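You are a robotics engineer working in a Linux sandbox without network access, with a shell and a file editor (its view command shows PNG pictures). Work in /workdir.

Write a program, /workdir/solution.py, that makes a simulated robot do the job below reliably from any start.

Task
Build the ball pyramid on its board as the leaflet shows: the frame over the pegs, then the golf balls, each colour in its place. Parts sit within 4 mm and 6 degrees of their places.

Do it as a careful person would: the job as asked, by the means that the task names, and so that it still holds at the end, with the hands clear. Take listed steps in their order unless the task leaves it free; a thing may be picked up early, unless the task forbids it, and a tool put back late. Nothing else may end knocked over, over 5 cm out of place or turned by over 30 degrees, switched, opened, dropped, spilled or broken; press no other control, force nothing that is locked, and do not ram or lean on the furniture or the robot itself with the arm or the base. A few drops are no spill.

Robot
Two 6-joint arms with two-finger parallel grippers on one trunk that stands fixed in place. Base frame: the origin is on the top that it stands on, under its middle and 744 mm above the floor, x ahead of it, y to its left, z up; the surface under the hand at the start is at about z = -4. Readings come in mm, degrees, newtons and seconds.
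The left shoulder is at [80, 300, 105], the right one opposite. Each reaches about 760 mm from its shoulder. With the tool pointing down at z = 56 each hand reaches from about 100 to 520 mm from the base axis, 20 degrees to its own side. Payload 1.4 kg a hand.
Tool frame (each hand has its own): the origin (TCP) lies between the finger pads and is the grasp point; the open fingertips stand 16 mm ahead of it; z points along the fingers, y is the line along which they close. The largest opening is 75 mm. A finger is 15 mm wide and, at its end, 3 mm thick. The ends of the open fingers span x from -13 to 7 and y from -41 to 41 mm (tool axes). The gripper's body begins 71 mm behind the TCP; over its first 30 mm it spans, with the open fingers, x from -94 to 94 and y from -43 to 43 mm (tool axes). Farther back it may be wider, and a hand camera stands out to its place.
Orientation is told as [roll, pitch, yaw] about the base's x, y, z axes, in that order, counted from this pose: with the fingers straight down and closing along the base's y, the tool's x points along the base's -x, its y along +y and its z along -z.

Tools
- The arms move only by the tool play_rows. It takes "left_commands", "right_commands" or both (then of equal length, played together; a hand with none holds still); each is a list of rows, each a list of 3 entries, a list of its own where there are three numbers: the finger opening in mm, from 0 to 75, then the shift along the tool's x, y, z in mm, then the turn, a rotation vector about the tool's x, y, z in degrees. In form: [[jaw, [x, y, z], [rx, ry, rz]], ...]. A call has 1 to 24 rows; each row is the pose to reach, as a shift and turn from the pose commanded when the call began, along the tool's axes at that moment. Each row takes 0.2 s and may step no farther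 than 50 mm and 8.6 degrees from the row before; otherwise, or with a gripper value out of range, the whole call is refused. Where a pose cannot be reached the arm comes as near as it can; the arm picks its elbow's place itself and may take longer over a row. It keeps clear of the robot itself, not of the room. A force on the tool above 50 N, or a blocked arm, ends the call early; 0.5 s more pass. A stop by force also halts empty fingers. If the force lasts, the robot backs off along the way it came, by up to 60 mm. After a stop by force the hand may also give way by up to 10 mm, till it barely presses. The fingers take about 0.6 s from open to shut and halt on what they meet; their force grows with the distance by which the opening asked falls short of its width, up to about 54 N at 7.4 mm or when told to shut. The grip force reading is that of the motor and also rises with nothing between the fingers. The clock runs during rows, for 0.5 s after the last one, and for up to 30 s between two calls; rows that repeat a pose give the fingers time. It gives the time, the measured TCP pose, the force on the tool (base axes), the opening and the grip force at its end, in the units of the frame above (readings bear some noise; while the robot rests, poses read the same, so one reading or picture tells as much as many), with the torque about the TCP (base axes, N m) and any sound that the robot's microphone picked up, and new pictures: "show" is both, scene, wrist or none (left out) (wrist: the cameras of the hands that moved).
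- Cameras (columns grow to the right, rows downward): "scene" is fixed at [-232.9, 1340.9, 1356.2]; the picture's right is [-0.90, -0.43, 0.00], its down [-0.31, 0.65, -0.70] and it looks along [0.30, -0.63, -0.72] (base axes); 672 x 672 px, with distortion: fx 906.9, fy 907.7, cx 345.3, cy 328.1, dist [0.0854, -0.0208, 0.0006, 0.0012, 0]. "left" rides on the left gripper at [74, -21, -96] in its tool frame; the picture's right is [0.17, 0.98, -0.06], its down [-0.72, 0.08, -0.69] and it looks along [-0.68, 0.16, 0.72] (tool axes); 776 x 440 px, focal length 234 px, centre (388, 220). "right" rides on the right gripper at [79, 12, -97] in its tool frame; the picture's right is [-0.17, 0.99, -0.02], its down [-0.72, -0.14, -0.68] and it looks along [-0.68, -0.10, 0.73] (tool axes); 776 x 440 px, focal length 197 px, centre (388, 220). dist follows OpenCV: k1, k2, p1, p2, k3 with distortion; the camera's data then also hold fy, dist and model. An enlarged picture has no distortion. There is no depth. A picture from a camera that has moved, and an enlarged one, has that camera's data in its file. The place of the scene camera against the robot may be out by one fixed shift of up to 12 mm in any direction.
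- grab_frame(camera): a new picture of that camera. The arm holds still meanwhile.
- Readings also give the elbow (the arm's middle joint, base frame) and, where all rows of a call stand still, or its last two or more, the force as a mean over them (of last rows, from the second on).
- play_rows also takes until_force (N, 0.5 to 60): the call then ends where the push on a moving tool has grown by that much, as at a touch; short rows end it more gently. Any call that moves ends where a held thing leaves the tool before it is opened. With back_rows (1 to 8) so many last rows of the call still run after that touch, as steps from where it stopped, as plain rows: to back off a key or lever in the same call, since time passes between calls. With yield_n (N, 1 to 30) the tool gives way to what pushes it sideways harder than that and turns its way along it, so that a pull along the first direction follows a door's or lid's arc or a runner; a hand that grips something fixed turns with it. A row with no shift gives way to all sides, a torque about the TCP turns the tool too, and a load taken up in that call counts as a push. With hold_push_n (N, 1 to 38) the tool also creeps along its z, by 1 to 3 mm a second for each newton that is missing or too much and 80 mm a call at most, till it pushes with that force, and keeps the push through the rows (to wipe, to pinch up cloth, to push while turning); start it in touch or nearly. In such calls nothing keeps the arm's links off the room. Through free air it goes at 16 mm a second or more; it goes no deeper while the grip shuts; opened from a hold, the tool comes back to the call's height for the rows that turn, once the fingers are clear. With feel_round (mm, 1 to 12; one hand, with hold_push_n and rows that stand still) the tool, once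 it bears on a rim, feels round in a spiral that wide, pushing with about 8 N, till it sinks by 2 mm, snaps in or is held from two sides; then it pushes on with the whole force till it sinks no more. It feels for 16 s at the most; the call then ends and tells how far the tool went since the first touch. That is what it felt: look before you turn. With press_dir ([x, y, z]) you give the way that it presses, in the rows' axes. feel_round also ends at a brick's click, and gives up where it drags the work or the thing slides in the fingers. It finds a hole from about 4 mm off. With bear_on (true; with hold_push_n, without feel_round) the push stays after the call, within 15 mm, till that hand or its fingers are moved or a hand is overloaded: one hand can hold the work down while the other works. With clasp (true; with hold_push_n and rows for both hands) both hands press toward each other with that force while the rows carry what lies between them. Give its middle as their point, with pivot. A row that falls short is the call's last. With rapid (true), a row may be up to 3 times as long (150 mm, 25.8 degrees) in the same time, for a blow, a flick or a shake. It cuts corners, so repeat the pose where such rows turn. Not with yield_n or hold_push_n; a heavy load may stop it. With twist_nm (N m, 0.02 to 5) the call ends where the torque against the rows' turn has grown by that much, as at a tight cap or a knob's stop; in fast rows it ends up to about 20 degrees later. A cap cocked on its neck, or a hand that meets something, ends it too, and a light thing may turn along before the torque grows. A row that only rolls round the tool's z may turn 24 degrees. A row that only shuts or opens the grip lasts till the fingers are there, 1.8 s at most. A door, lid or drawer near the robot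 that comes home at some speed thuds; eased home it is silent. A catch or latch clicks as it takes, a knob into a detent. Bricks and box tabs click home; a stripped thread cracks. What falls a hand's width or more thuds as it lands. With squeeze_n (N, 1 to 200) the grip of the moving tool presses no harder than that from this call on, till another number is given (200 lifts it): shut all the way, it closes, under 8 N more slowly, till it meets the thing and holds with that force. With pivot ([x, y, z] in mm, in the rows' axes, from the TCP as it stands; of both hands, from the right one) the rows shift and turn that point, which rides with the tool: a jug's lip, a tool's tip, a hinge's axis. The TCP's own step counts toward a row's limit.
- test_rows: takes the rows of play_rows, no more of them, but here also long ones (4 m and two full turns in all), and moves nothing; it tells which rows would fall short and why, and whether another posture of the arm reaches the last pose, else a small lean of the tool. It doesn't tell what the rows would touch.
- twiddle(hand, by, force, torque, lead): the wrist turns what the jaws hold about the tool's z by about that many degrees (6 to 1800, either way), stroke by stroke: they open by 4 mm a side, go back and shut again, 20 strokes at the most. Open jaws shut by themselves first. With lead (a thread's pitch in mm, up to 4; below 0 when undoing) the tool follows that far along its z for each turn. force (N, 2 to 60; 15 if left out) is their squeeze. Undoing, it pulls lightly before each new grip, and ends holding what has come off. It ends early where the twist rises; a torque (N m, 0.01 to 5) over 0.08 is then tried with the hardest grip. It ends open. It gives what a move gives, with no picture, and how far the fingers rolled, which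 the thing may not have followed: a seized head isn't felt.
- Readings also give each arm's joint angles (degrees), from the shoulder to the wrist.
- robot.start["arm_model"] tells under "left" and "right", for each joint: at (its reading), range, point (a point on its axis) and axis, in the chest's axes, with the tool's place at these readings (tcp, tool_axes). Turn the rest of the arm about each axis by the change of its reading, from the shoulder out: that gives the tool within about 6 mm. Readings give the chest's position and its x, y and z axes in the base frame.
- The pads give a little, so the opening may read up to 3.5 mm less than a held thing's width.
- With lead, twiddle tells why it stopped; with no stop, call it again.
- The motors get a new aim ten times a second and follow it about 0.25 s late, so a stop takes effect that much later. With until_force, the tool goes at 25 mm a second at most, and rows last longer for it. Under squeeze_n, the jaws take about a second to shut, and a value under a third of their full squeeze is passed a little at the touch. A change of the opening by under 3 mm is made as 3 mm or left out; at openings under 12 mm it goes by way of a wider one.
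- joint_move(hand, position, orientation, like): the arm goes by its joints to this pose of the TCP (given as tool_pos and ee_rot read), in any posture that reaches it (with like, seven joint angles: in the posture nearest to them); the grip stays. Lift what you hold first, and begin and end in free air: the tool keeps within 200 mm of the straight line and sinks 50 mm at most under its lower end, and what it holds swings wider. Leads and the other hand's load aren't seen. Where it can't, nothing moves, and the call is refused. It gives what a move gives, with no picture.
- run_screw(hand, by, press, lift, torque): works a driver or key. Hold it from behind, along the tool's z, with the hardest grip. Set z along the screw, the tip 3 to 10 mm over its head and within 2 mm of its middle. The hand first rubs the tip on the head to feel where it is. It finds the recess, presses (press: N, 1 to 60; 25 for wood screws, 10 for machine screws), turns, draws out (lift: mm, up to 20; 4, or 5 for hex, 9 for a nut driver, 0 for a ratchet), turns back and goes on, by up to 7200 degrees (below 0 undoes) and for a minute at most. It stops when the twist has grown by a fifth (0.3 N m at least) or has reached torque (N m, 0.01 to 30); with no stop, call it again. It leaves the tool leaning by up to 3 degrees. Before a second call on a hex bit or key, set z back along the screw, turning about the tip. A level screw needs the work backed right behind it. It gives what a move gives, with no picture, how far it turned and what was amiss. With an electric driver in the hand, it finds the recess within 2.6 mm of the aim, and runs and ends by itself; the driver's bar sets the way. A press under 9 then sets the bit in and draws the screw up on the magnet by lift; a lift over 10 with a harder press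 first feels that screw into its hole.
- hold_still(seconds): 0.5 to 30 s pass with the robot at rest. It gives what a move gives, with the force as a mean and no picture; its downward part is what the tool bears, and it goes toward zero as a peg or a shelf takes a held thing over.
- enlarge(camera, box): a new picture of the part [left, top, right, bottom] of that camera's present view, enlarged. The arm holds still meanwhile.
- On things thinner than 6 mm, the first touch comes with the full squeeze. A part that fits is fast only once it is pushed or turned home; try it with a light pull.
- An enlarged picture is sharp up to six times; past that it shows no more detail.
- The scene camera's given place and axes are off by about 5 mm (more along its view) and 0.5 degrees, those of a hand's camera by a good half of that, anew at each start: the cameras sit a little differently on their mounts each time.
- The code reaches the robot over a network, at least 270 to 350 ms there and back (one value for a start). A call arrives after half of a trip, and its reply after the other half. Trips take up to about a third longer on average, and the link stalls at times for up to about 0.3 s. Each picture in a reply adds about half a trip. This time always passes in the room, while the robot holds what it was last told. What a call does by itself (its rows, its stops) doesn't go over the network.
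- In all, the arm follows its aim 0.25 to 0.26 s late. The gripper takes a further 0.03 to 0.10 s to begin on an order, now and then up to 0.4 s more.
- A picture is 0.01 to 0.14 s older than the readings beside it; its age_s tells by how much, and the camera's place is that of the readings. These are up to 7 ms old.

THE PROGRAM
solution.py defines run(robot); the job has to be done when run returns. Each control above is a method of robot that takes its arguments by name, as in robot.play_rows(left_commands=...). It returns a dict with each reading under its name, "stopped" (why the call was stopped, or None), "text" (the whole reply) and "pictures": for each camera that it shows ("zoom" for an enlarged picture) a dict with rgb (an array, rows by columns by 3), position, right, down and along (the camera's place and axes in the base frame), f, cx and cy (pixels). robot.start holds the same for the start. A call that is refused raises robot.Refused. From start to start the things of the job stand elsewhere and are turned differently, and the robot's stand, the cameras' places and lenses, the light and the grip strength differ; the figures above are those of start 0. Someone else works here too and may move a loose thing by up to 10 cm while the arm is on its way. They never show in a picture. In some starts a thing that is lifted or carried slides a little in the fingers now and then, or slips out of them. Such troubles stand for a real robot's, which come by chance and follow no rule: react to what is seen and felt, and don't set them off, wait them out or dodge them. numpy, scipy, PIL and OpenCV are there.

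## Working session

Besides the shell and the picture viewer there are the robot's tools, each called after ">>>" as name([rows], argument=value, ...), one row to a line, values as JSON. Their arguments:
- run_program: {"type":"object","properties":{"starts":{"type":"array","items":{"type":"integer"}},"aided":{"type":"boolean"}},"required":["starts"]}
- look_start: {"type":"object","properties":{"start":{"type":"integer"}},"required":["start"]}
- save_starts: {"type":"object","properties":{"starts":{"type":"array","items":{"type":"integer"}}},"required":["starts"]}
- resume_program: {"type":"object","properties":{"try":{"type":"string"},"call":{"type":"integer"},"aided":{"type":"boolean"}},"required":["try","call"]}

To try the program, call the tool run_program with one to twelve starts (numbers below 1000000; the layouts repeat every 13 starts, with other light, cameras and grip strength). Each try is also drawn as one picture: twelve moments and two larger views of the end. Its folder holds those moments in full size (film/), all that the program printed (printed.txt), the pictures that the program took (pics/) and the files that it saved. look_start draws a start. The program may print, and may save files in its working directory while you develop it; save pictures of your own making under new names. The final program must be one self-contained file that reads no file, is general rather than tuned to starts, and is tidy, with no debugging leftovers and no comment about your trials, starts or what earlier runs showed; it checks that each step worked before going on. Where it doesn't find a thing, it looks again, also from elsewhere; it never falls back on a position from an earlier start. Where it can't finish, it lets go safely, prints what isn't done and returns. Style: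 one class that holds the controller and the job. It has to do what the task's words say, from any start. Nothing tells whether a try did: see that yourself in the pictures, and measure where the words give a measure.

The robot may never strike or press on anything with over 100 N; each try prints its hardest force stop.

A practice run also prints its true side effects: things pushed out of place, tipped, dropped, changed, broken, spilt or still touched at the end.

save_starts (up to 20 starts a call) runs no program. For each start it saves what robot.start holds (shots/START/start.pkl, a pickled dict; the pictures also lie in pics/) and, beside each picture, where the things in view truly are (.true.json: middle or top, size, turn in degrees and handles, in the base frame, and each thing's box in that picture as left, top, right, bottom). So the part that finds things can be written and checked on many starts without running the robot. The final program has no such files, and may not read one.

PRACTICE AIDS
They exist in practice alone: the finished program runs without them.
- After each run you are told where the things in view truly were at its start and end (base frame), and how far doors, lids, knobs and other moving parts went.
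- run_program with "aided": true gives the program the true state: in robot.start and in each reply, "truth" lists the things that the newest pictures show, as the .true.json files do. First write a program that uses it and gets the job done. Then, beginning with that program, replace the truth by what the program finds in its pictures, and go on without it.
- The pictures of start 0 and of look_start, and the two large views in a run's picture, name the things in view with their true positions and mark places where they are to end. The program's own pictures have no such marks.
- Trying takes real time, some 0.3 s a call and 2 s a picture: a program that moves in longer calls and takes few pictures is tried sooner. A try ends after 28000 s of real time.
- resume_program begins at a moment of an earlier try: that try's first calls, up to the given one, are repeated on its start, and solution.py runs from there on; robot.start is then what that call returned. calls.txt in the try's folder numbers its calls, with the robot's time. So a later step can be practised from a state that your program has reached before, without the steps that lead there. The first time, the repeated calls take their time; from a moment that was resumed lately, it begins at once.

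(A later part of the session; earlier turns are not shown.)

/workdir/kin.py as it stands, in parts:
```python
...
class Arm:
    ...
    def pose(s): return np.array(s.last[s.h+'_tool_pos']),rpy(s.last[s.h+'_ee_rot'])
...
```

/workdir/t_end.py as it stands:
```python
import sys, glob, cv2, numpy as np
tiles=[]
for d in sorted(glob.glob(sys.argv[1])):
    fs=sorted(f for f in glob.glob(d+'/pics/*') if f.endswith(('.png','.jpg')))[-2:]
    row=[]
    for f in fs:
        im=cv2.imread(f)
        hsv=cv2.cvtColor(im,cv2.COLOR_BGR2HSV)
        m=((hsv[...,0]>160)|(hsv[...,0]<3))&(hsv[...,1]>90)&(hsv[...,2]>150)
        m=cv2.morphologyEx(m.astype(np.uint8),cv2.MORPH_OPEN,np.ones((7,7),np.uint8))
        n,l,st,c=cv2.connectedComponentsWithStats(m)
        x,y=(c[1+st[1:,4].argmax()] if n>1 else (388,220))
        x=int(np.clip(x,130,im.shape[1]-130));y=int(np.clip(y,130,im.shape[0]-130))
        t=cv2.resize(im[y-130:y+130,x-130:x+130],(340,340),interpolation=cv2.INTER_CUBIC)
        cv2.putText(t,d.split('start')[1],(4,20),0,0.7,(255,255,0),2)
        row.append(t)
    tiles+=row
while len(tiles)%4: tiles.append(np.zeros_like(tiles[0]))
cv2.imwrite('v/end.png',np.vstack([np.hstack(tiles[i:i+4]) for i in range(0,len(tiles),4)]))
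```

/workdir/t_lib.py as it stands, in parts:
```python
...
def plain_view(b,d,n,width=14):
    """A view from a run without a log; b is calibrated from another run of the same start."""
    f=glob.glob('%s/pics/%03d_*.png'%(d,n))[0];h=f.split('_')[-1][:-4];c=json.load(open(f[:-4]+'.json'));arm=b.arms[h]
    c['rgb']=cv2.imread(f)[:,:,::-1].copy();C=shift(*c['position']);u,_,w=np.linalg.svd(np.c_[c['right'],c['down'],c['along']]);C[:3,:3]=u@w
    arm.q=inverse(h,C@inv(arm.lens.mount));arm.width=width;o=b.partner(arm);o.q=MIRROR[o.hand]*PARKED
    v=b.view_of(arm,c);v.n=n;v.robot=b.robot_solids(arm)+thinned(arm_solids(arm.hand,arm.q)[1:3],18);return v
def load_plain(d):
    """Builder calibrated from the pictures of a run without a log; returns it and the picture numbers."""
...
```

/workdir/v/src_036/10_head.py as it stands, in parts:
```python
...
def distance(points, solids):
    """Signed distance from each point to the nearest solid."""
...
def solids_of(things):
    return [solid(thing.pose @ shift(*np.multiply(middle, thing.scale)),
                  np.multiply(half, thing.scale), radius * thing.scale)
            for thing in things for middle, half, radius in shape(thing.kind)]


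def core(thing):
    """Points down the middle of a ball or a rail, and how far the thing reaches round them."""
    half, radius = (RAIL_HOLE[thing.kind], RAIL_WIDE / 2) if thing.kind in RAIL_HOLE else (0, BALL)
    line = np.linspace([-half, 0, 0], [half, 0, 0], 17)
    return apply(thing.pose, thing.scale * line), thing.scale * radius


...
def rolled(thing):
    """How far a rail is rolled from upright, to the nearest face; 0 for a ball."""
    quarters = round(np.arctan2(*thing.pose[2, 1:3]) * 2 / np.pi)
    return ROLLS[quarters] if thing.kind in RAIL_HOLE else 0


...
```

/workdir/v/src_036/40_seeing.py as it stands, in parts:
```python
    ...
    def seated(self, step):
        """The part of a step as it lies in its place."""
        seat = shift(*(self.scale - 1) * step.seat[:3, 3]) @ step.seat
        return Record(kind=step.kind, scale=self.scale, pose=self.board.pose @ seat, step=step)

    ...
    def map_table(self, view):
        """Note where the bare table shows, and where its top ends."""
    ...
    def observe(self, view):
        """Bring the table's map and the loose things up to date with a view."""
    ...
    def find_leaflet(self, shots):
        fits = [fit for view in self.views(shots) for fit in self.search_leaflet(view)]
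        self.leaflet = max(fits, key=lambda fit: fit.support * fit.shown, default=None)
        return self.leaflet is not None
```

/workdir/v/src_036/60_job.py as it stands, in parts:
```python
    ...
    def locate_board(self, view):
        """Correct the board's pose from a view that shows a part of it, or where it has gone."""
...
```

View /workdir/v/anom.png

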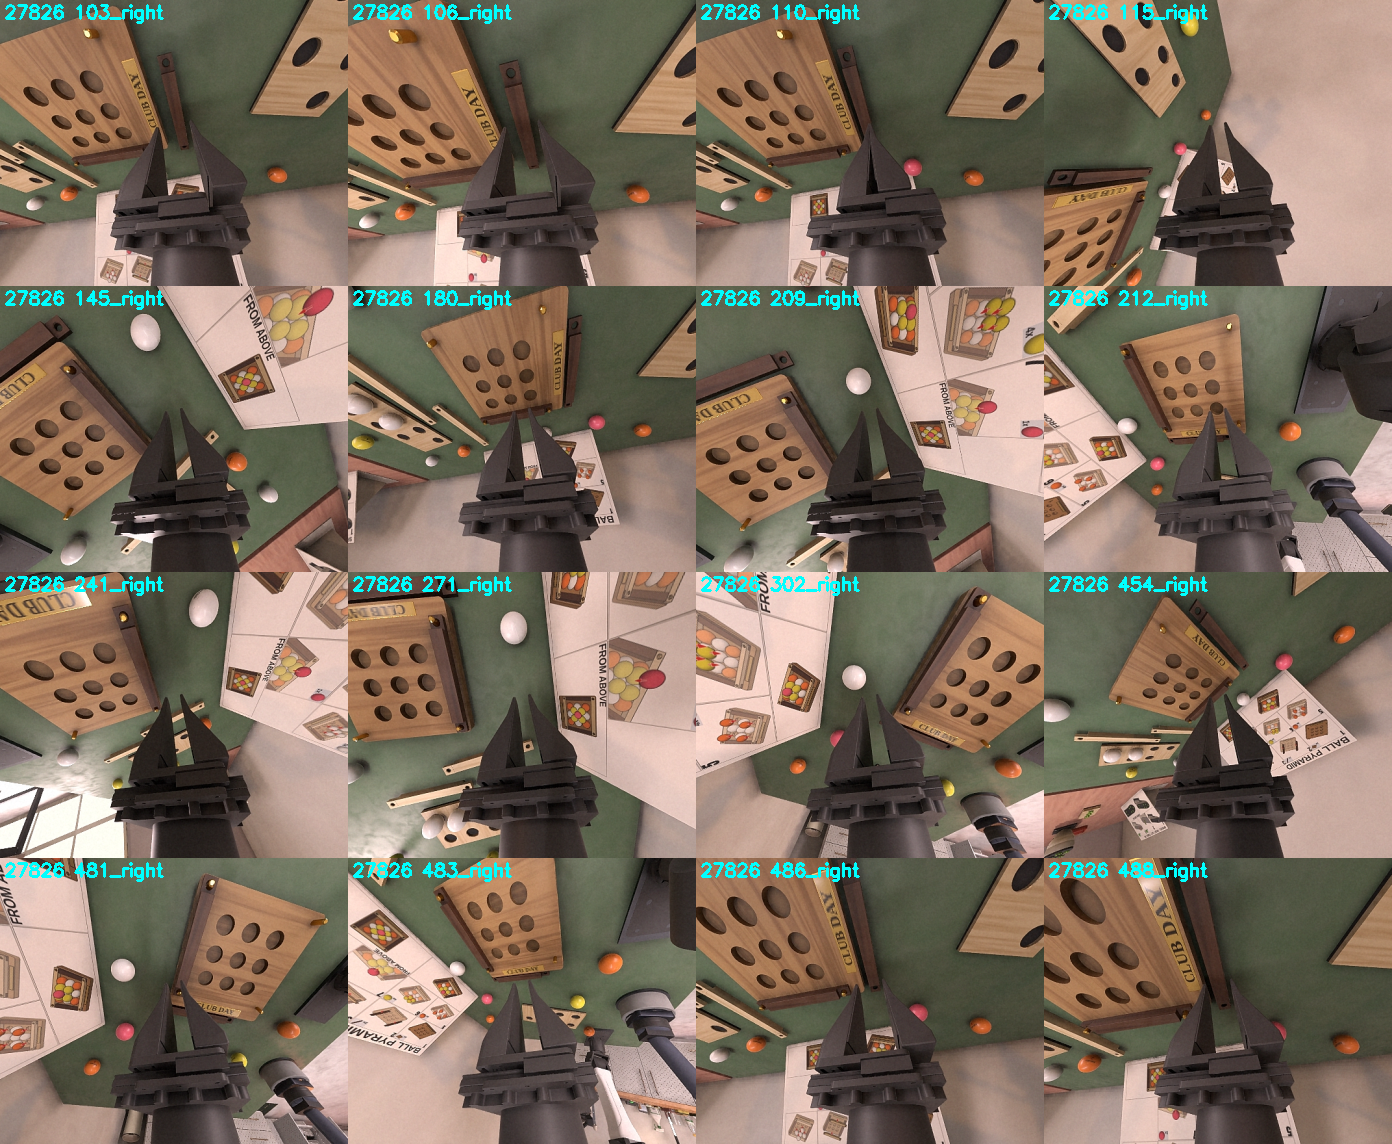

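```bash
cd /workdir; sed -n 135,429p src/10_head.py | grep -n "def " | tr '\n' ' '; sed -n '/^def solid(/,/^def hidden/p;/^def gripper_hulls/,/^def arm_solids/p;/^def moved/,/^def outline/p' src/10_head.py | head -170; grep -n "def plain_view" -A10 t_lib.py
```

```text
2:def solid(pose, half=(0, 0, 0), radius=0.0): 7:def rod(start, end, radius): 14:def thinned(solids, by): 18:def distance(points, solids): 30:def hidden(eye, points, solids): 48:def arm_frames(hand, q): 58:def forward(hand, q): 62:def inverse(hand, tool): 81:def joint_room(q): 85:def joint_error(faults, q): 92:def foot_error(hand, faults): 97:def true_tool(hand, faults, q): 101:def true_camera(shot, faults): 105:def gripper_hulls(jaw): 116:def gripper_points(jaw): 126:def arm_solids(hand, q): 134:def mast_solids(): 139:def guard_solids(): 146:def leaflet_steps(): 158:def shape(kind): 172:def moved(thing, pose): 176:def slid(pose, eye, height): 182:def lying(middle, along): 188:def without(things, thing): 192:def solids_of(things): 198:def core(thing): 205:def extent(thing, axis): 212:def rolled(thing): 218:def squared(rail, slope=1): 223:def overlap(first, second): 229:def gap(thing, others): 235:def misplacement(thing, pose): 240:def line_edge(start, end, step=4.0): 247:def round_edge(middle, radius, count): 252:def sharp_edges(kind): 274:def outline(thing, eye): 286:def face(thing, eye): def solid(pose, half=(0, 0, 0), radius=0.0):
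    """A box of these half sizes, grown by a radius."""
    return inv(pose), np.array(half, float), radius


def rod(start, end, radius):
    along = np.subtract(end, start)
    pose = shift(*(start + along / 2))
    pose[:3, :3] = np.linalg.svd(along[None])[2].T
    return solid(pose, (norm(along) / 2, 0, 0), radius)


def thinned(solids, by):
    return [(to_local, half, radius - by) for to_local, half, radius in solids]


def distance(points, solids):
    """Signed distance from each point to the nearest solid."""
    flat = np.asarray(points, np.float32).reshape(-1, 3).T
    nearest = np.full(flat.shape[1], 1e3, np.float32)
    for to_local, half, radius in solids:
        to_local = to_local.astype(np.float32)
        out = abs(to_local[:3, :3] @ flat + to_local[:3, 3:]) - np.float32(half)[:, None]
        to_box = np.sqrt((np.maximum(out, 0) ** 2).sum(0)) + np.minimum(out.max(0), 0)
        nearest = np.minimum(nearest, to_box - radius)
    return nearest.reshape(np.shape(points)[:-1])


def hidden(eye, points, solids):
def gripper_hulls(jaw):
    """Corners of the convex pieces of the gripper, in the tool frame."""
    sections = ((FINGERTIP, -5, 3), (-7, -25, 6.5), (-35, -50, 18), (-56, -97, 26), (-72, -97, 26))
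    hulls = [corners((-97, 9), (-44, 44), (-66, -92)), corners((-97, -14), (-30, 30), (-92, -150))]
    for side, pair in itertools.product((-1, 1), zip(sections, sections[1:])):
        hulls.append(np.array([[(back, 7)[i], side * (jaw / 2 + j * thick), z]
                               for i in (0, 1) for j in (0, 1) for z, back, thick in pair]))
    return hulls


@functools.lru_cache(maxsize=None)
def gripper_points(jaw):
    """Points over the gripper, closest together at the fingertips."""
    points = []
    for hull in gripper_hulls(jaw):
        counts = (5, 2, 7) if hull[:, 2].max() > 0 else (5, 2 if hull[0, 2] > -60 else 4, 3)
        blend = [np.linspace([1, 0], [0, 1], count) for count in counts]
        points.append(np.einsum("ai,bj,ck,ijkx->abcx", *blend, hull.reshape(2, 2, 2, 3)))
    return np.unique(np.vstack([part.reshape(-1, 3) for part in points]).round(2), axis=0)


def arm_solids(hand, q):
def moved(thing, pose):
    return Record(kind=thing.kind, scale=thing.scale, pose=pose)


def slid(pose, eye, height):
    """A pose moved along the line of sight to this height."""
    sight = pose[:3, 3] - eye
    return shift(*sight * (height - pose[2, 3]) / sight[2]) @ pose


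def lying(middle, along):
    """The pose whose x axis has this direction and whose y axis is level."""
    yaw, slope = np.degrees([np.arctan2(along[1], along[0]), np.arcsin(unit(along)[2])])
    return shift(*middle) @ turn(0, 0, yaw) @ turn(0, -slope, 0)


def without(things, thing):
    return [other for other in things if other is not thing]


def solids_of(things):
    return [solid(thing.pose @ shift(*np.multiply(middle, thing.scale)),
                  np.multiply(half, thing.scale), radius * thing.scale)
            for thing in things for middle, half, radius in shape(thing.kind)]


def core(thing):
    """Points down the middle of a ball or a rail, and how far the thing reaches round them."""
    half, radius = (RAIL_HOLE[thing.kind], RAIL_WIDE / 2) if thing.kind in RAIL_HOLE else (0, BALL)
    line = np.linspace([-half, 0, 0], [half, 0, 0], 17)
    return apply(thing.pose, thing.scale * line), thing.scale * radius


def extent(thing, axis):
    """The size of a ball, or of a rail's cross-section, along an axis of its pose's frame."""
    if thing.kind in BALL_COLOURS:
        return thing.scale * 2 * BALL
    return thing.scale * abs(thing.pose[axis, 1:3]) @ (RAIL_WIDE, RAIL_HIGH)


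def rolled(thing):
    """How far a rail is rolled from upright, to the nearest face; 0 for a ball."""
    quarters = round(np.arctan2(*thing.pose[2, 1:3]) * 2 / np.pi)
    return ROLLS[quarters] if thing.kind in RAIL_HOLE else 0


def squared(rail, slope=1):
    """A rail's pose, rolled onto the nearest face and with this share of its slope."""
    return lying(rail.pose[:3, 3], rail.pose[:3, 0] * [1, 1, slope]) @ turn(rolled(rail), 0, 0)


def overlap(first, second):
    """How deep one ball or rail lies in another, as a share of its thickness."""
    points, radius = core(first)
    return np.median(radius - distance(points, solids_of([second]))) / (2 * radius)


def gap(thing, others):
    """The room between a ball or a rail and other things."""
    points, radius = core(thing)
    return distance(points, solids_of(without(others, thing))).min() - radius


def misplacement(thing, pose):
    """How far each end of a rail, or a ball's middle, lies from where it would in this pose."""
    return (core(thing)[0] - core(moved(thing, pose))[0])[[0, -1]]


def line_edge(start, end, step=4.0):
    along = np.subtract(end, start)
    count = max(2, int(norm(along) / step))
    parts = (np.arange(count)[:, None] + 0.5) / count
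    return np.hstack([start + parts * along, np.tile(unit(along), (count, 1))])


def round_edge(middle, radius, count):
    return np.hstack([middle + radius * circle(count), np.cross([0, 0, 1], circle(count))])


@functools.lru_cache(maxsize=None)
def sharp_edges(kind):
    """Points on the edges of an angular thing, each followed by the edge's direction."""
    if kind == "board":
        holes = corners((-PITCH, 0, PITCH), (-PITCH, 0, PITCH), (0,))
        edges = [round_edge(hole, 14.8, 20) for hole in holes]
        for z in (0, -BOARD_THICK):
            edges += [line_edge((-96, y, z), (96, y, z), 5) for y in (-118.7, 96.7)]
            edges += [line_edge((x, -110, z), (x, 88, z), 5) for x in (-104.7, 104.7)]
        return np.vstack(edges)
    if kind == "leaflet":
        sheet = corners((0, SHEET_LONG), (-SHEET_WIDE / 2, SHEET_WIDE / 2), (0,))[[0, 1, 3, 2, 0]]
        return np.vstack([line_edge(start, end, 10) for start, end in zip(sheet, sheet[1:])])
    hole, up = RAIL_HOLE[kind], -1 if kind == "light" else 1
    half = [(hole + 10, -8 * up), (hole + 10, 0), (hole - 10.4, 0), (hole - 10.4, 8 * up)]
    profile = half + [(-x, z) for x, z in reversed(half)]
    edges = [round_edge(middle, 4.6, 16) for middle in corners((-hole, hole), (0,), (0, -8 * up))]
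    for (x0, z0), (x1, z1) in zip(profile, profile[1:] + profile[:1]):
        edges += [line_edge((x0, y, z0), (x1, y, z1)) for y in (-10, 10)]
        edges.append(line_edge((x0, -9, z0), (x0, 9, z0), 2.5))
    return np.vstack(edges)


def outline(thing, eye):
113:def plain_view(b,d,n,width=14):
114-    """A view from a run without a log; b is calibrated from another run of the same start."""
115-    f=glob.glob('%s/pics/%03d_*.png'%(d,n))[0];h=f.split('_')[-1][:-4];c=json.load(open(f[:-4]+'.json'));arm=b.arms[h]
116-    c['rgb']=cv2.imread(f)[:,:,::-1].copy();C=shift(*c['position']);u,_,w=np.linalg.svd(np.c_[c['right'],c['down'],c['along']]);C[:3,:3]=u@w
117-    arm.q=inverse(h,C@inv(arm.lens.mount));arm.width=width;o=b.partner(arm);o.q=MIRROR[o.hand]*PARKED
118-    v=b.view_of(arm,c);v.n=n;v.robot=b.robot_solids(arm)+thinned(arm_solids(arm.hand,arm.q)[1:3],18);return v
119-def load_plain(d):
120-    """Builder calibrated from the pictures of a run without a log; returns it and the picture numbers."""
121-    import os
122-    start={'pictures':{}}
123-    for h in SIDE:
```

```bash
cd /workdir && cat > t_tight.py <<'EOF'
from t_lib import *
d='runs/036_start27826'
b,N=load_plain(d)
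open('v/cal27826.py','w').write('CAL = '+repr((float(b.scale),float(b.table),b.board.pose.tolist(),{h:a.faults.tolist() for h,a in b.arms.items()}))+'\n')
V=[plain_view(b,d,n) for n in N[:10]]
b.find_leaflet([v.shot for v in V])
for v in V: b.map_table(v)
for s in b.steps[:2]: s.done=b.seated(s).pose[0,3]>300
print([s.done for s in b.steps[:2]], b.scale)
for n in [n for n in N if 110<=n<=182]+[481,483,486,488]:
    v=plain_view(b,d,n); b.locate_board(v); b.observe(v)
    R=[t for t in b.loose if t.kind=='dark' and t.shot is v.shot]
    if R: print(n,[(t.pose[:3,3].round(1),rolled(t),round(t.overall,2),(distance(core(t)[0][[0,len(core(t)[0])//2,-1]],solids_of([b.board]))-10*b.scale).round(1)) for t in R])
pickle.dump(b.loose and [(t.kind,t.pose) for t in b.loose],open('v/tight.pkl','wb'))
EOF
./py t_tight.py; awk '{printf "%d:%.1f ", $1, $2-p; p=$2}' runs/036_start27826/calls.txt | tr ' ' '\n' | sed -n '74,92p' | tr '\n' ' '
```

```text
74:1.7 75:1.5 76:2.0 77:1.0 78:4.9 79:1.0 80:3.5 81:1.0 82:2.1 83:1.6 84:2.0 85:0.6 86:12.4 87:1.0 88:4.3 89:1.0 90:5.8 91:4.4 92:4.5 Traceback (most recent call last):
  File "/workdir/t_tight.py", line 3, in <module>
    b,N=load_plain(d)
        ~~~~~~~~~~^^^
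  File "/workdir/t_lib.py", line 133, in load_plain
    b=PyramidBuilder(Record(start=start))
  File "v/all.py", line 650, in __init__
    self.take_readings(robot.start)
    ~~~~~~~~~~~~~~~~~~^^^^^^^^^^^^^
  File "v/all.py", line 671, in take_readings
    arm.width, arm.angles = reply[f"{hand}_width"], reply[f"{hand}_joint angles"]
                                                    ~~~~~^^^^^^^^^^^^^^^^^^^^^^^^
KeyError: 'left_joint angles'
```

```bash
cd /workdir && ls && cmp solution.py v/final_036.py && echo same && wc -l src/*.py && cat t_tight.py && sed -n 115,150p t_lib.py
```

```text
an.py
build.sh
cal0.py
dev.py
e1.py
e12.py
e13.py
e14.py
e2.py
e3.py
ed.py
ev.sh
fit0.py
kin.py
lint.py
mon.py
n.sh
pics
py
runs
shots
solution.py
src
start0
t_333.py
t_board.py
t_cal.py
t_cal2.py
t_cam.py
t_col.py
t_det.py
t_drift.py
t_end.py
t_fing.py
t_fp.py
t_hang.py
t_hue.py
t_leaf.py
t_leaf13.py
t_lib.py
t_mv.py
t_pics.py
t_plan.py
t_rail.py
t_reach.py
t_rep27.py
t_rep27b.py
t_scene.py
t_seat.py
t_seq.py
t_stray.py
t_tight.py
t_trace.py
t_true.py
t_txt.py
t_wb.py
t_x.py
tab.py
v
x1.py
x10.py
x2.py
x3.py
x4.py
x5.py
x6.py
x7.py
x8.py
x9.py
same
  430 src/10_head.py
  212 src/20_pictures.py
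  110 src/30_moving.py
  377 src/40_seeing.py
  204 src/50_planning.py
  394 src/60_job.py
 1727 total
from t_lib import *
d='runs/036_start27826'
b,N=load_plain(d)
open('v/cal27826.py','w').write('CAL = '+repr((float(b.scale),float(b.table),b.board.pose.tolist(),{h:a.faults.tolist() for h,a in b.arms.items()}))+'\n')
V=[plain_view(b,d,n) for n in N[:10]]
b.find_leaflet([v.shot for v in V])
for v in V: b.map_table(v)
for s in b.steps[:2]: s.done=b.seated(s).pose[0,3]>300
print([s.done for s in b.steps[:2]], b.scale)
for n in [n for n in N if 110<=n<=182]+[481,483,486,488]:
    v=plain_view(b,d,n); b.locate_board(v); b.observe(v)
    R=[t for t in b.loose if t.kind=='dark' and t.shot is v.shot]
    if R: print(n,[(t.pose[:3,3].round(1),rolled(t),round(t.overall,2),(distance(core(t)[0][[0,len(core(t)[0])//2,-1]],solids_of([b.board]))-10*b.scale).round(1)) for t in R])
pickle.dump(b.loose and [(t.kind,t.pose) for t in b.loose],open('v/tight.pkl','wb'))
    f=glob.glob('%s/pics/%03d_*.png'%(d,n))[0];h=f.split('_')[-1][:-4];c=json.load(open(f[:-4]+'.json'));arm=b.arms[h]
    c['rgb']=cv2.imread(f)[:,:,::-1].copy();C=shift(*c['position']);u,_,w=np.linalg.svd(np.c_[c['right'],c['down'],c['along']]);C[:3,:3]=u@w
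    arm.q=inverse(h,C@inv(arm.lens.mount));arm.width=width;o=b.partner(arm);o.q=MIRROR[o.hand]*PARKED
    v=b.view_of(arm,c);v.n=n;v.robot=b.robot_solids(arm)+thinned(arm_solids(arm.hand,arm.q)[1:3],18);return v
def load_plain(d):
    """Builder calibrated from the pictures of a run without a log; returns it and the picture numbers."""
    import os
    start={'pictures':{}}
    for h in SIDE:
        f=sorted(glob.glob(f'{d}/pics/*_{h}.png'));Ms=[]
        def cam(f):
            c=json.load(open(f[:-3]+'json'));C=shift(*c['position']);u,_,w=np.linalg.svd(np.c_[c['right'],c['down'],c['along']]);C[:3,:3]=u@w;return c,C
        c,C0=cam(f[0]);c['rgb']=cv2.imread(f[0])[:,:,::-1].copy()
        st=d.split('start')[1]
        if os.path.exists(f'shots/{st}/start.pkl'):
            start=pickle.load(open(f'shots/{st}/start.pkl','rb'));break
        M=inv(forward(h,MIRROR[h]*(SURVEY-12*SWING)))@cam(f[3])[1];T=C0@inv(M)@TOOL_DOWN
        start['pictures'][h]=c;start[h+'_tool_pos']=T[:3,3];start[h+'_ee_rot']=Rotation.from_matrix(T[:3,:3]).as_euler('xyz',True);start[h+'_width']=75
    b=PyramidBuilder(Record(start=start))
    N=sorted(int(f.split('/')[-1][:3]) for f in glob.glob(d+'/pics/*.png') if '/000_' not in f);f=d+'/cal.pkl'
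    if not os.path.exists(f):
        b.board=b.thing('board',np.eye(4));F=list(filter(None,(b.search_board(plain_view(b,d,n)) for n in N[:22])))
        b.board=max(F,key=lambda x:(x.support-.8)*x.shown)
        for x in F:
            if norm(twist(inv(b.board.pose)@x.pose)*[5,5,5,1,1,1])<120:b.note_board(x)
        print('misfit',b.calibrate());pickle.dump((b.scale,b.table,b.board.pose,{h:a.faults for h,a in b.arms.items()}),open(f,'wb'))
    b.scale,b.table,P,F=pickle.load(open(f,'rb'));b.board=b.thing('board',P)
    for h in F:b.arms[h].faults=F[h]
    return b,N
```

```bash
cd /workdir && python3 t_end.py 'runs/036_*' && ls runs | tail -12
```

```text
035_start13009
035_start333333
035_start555557
035_start57
035_start999983
036_start20020
036_start21321
036_start22622
036_start23923
036_start25224
036_start26525
036_start27826
```

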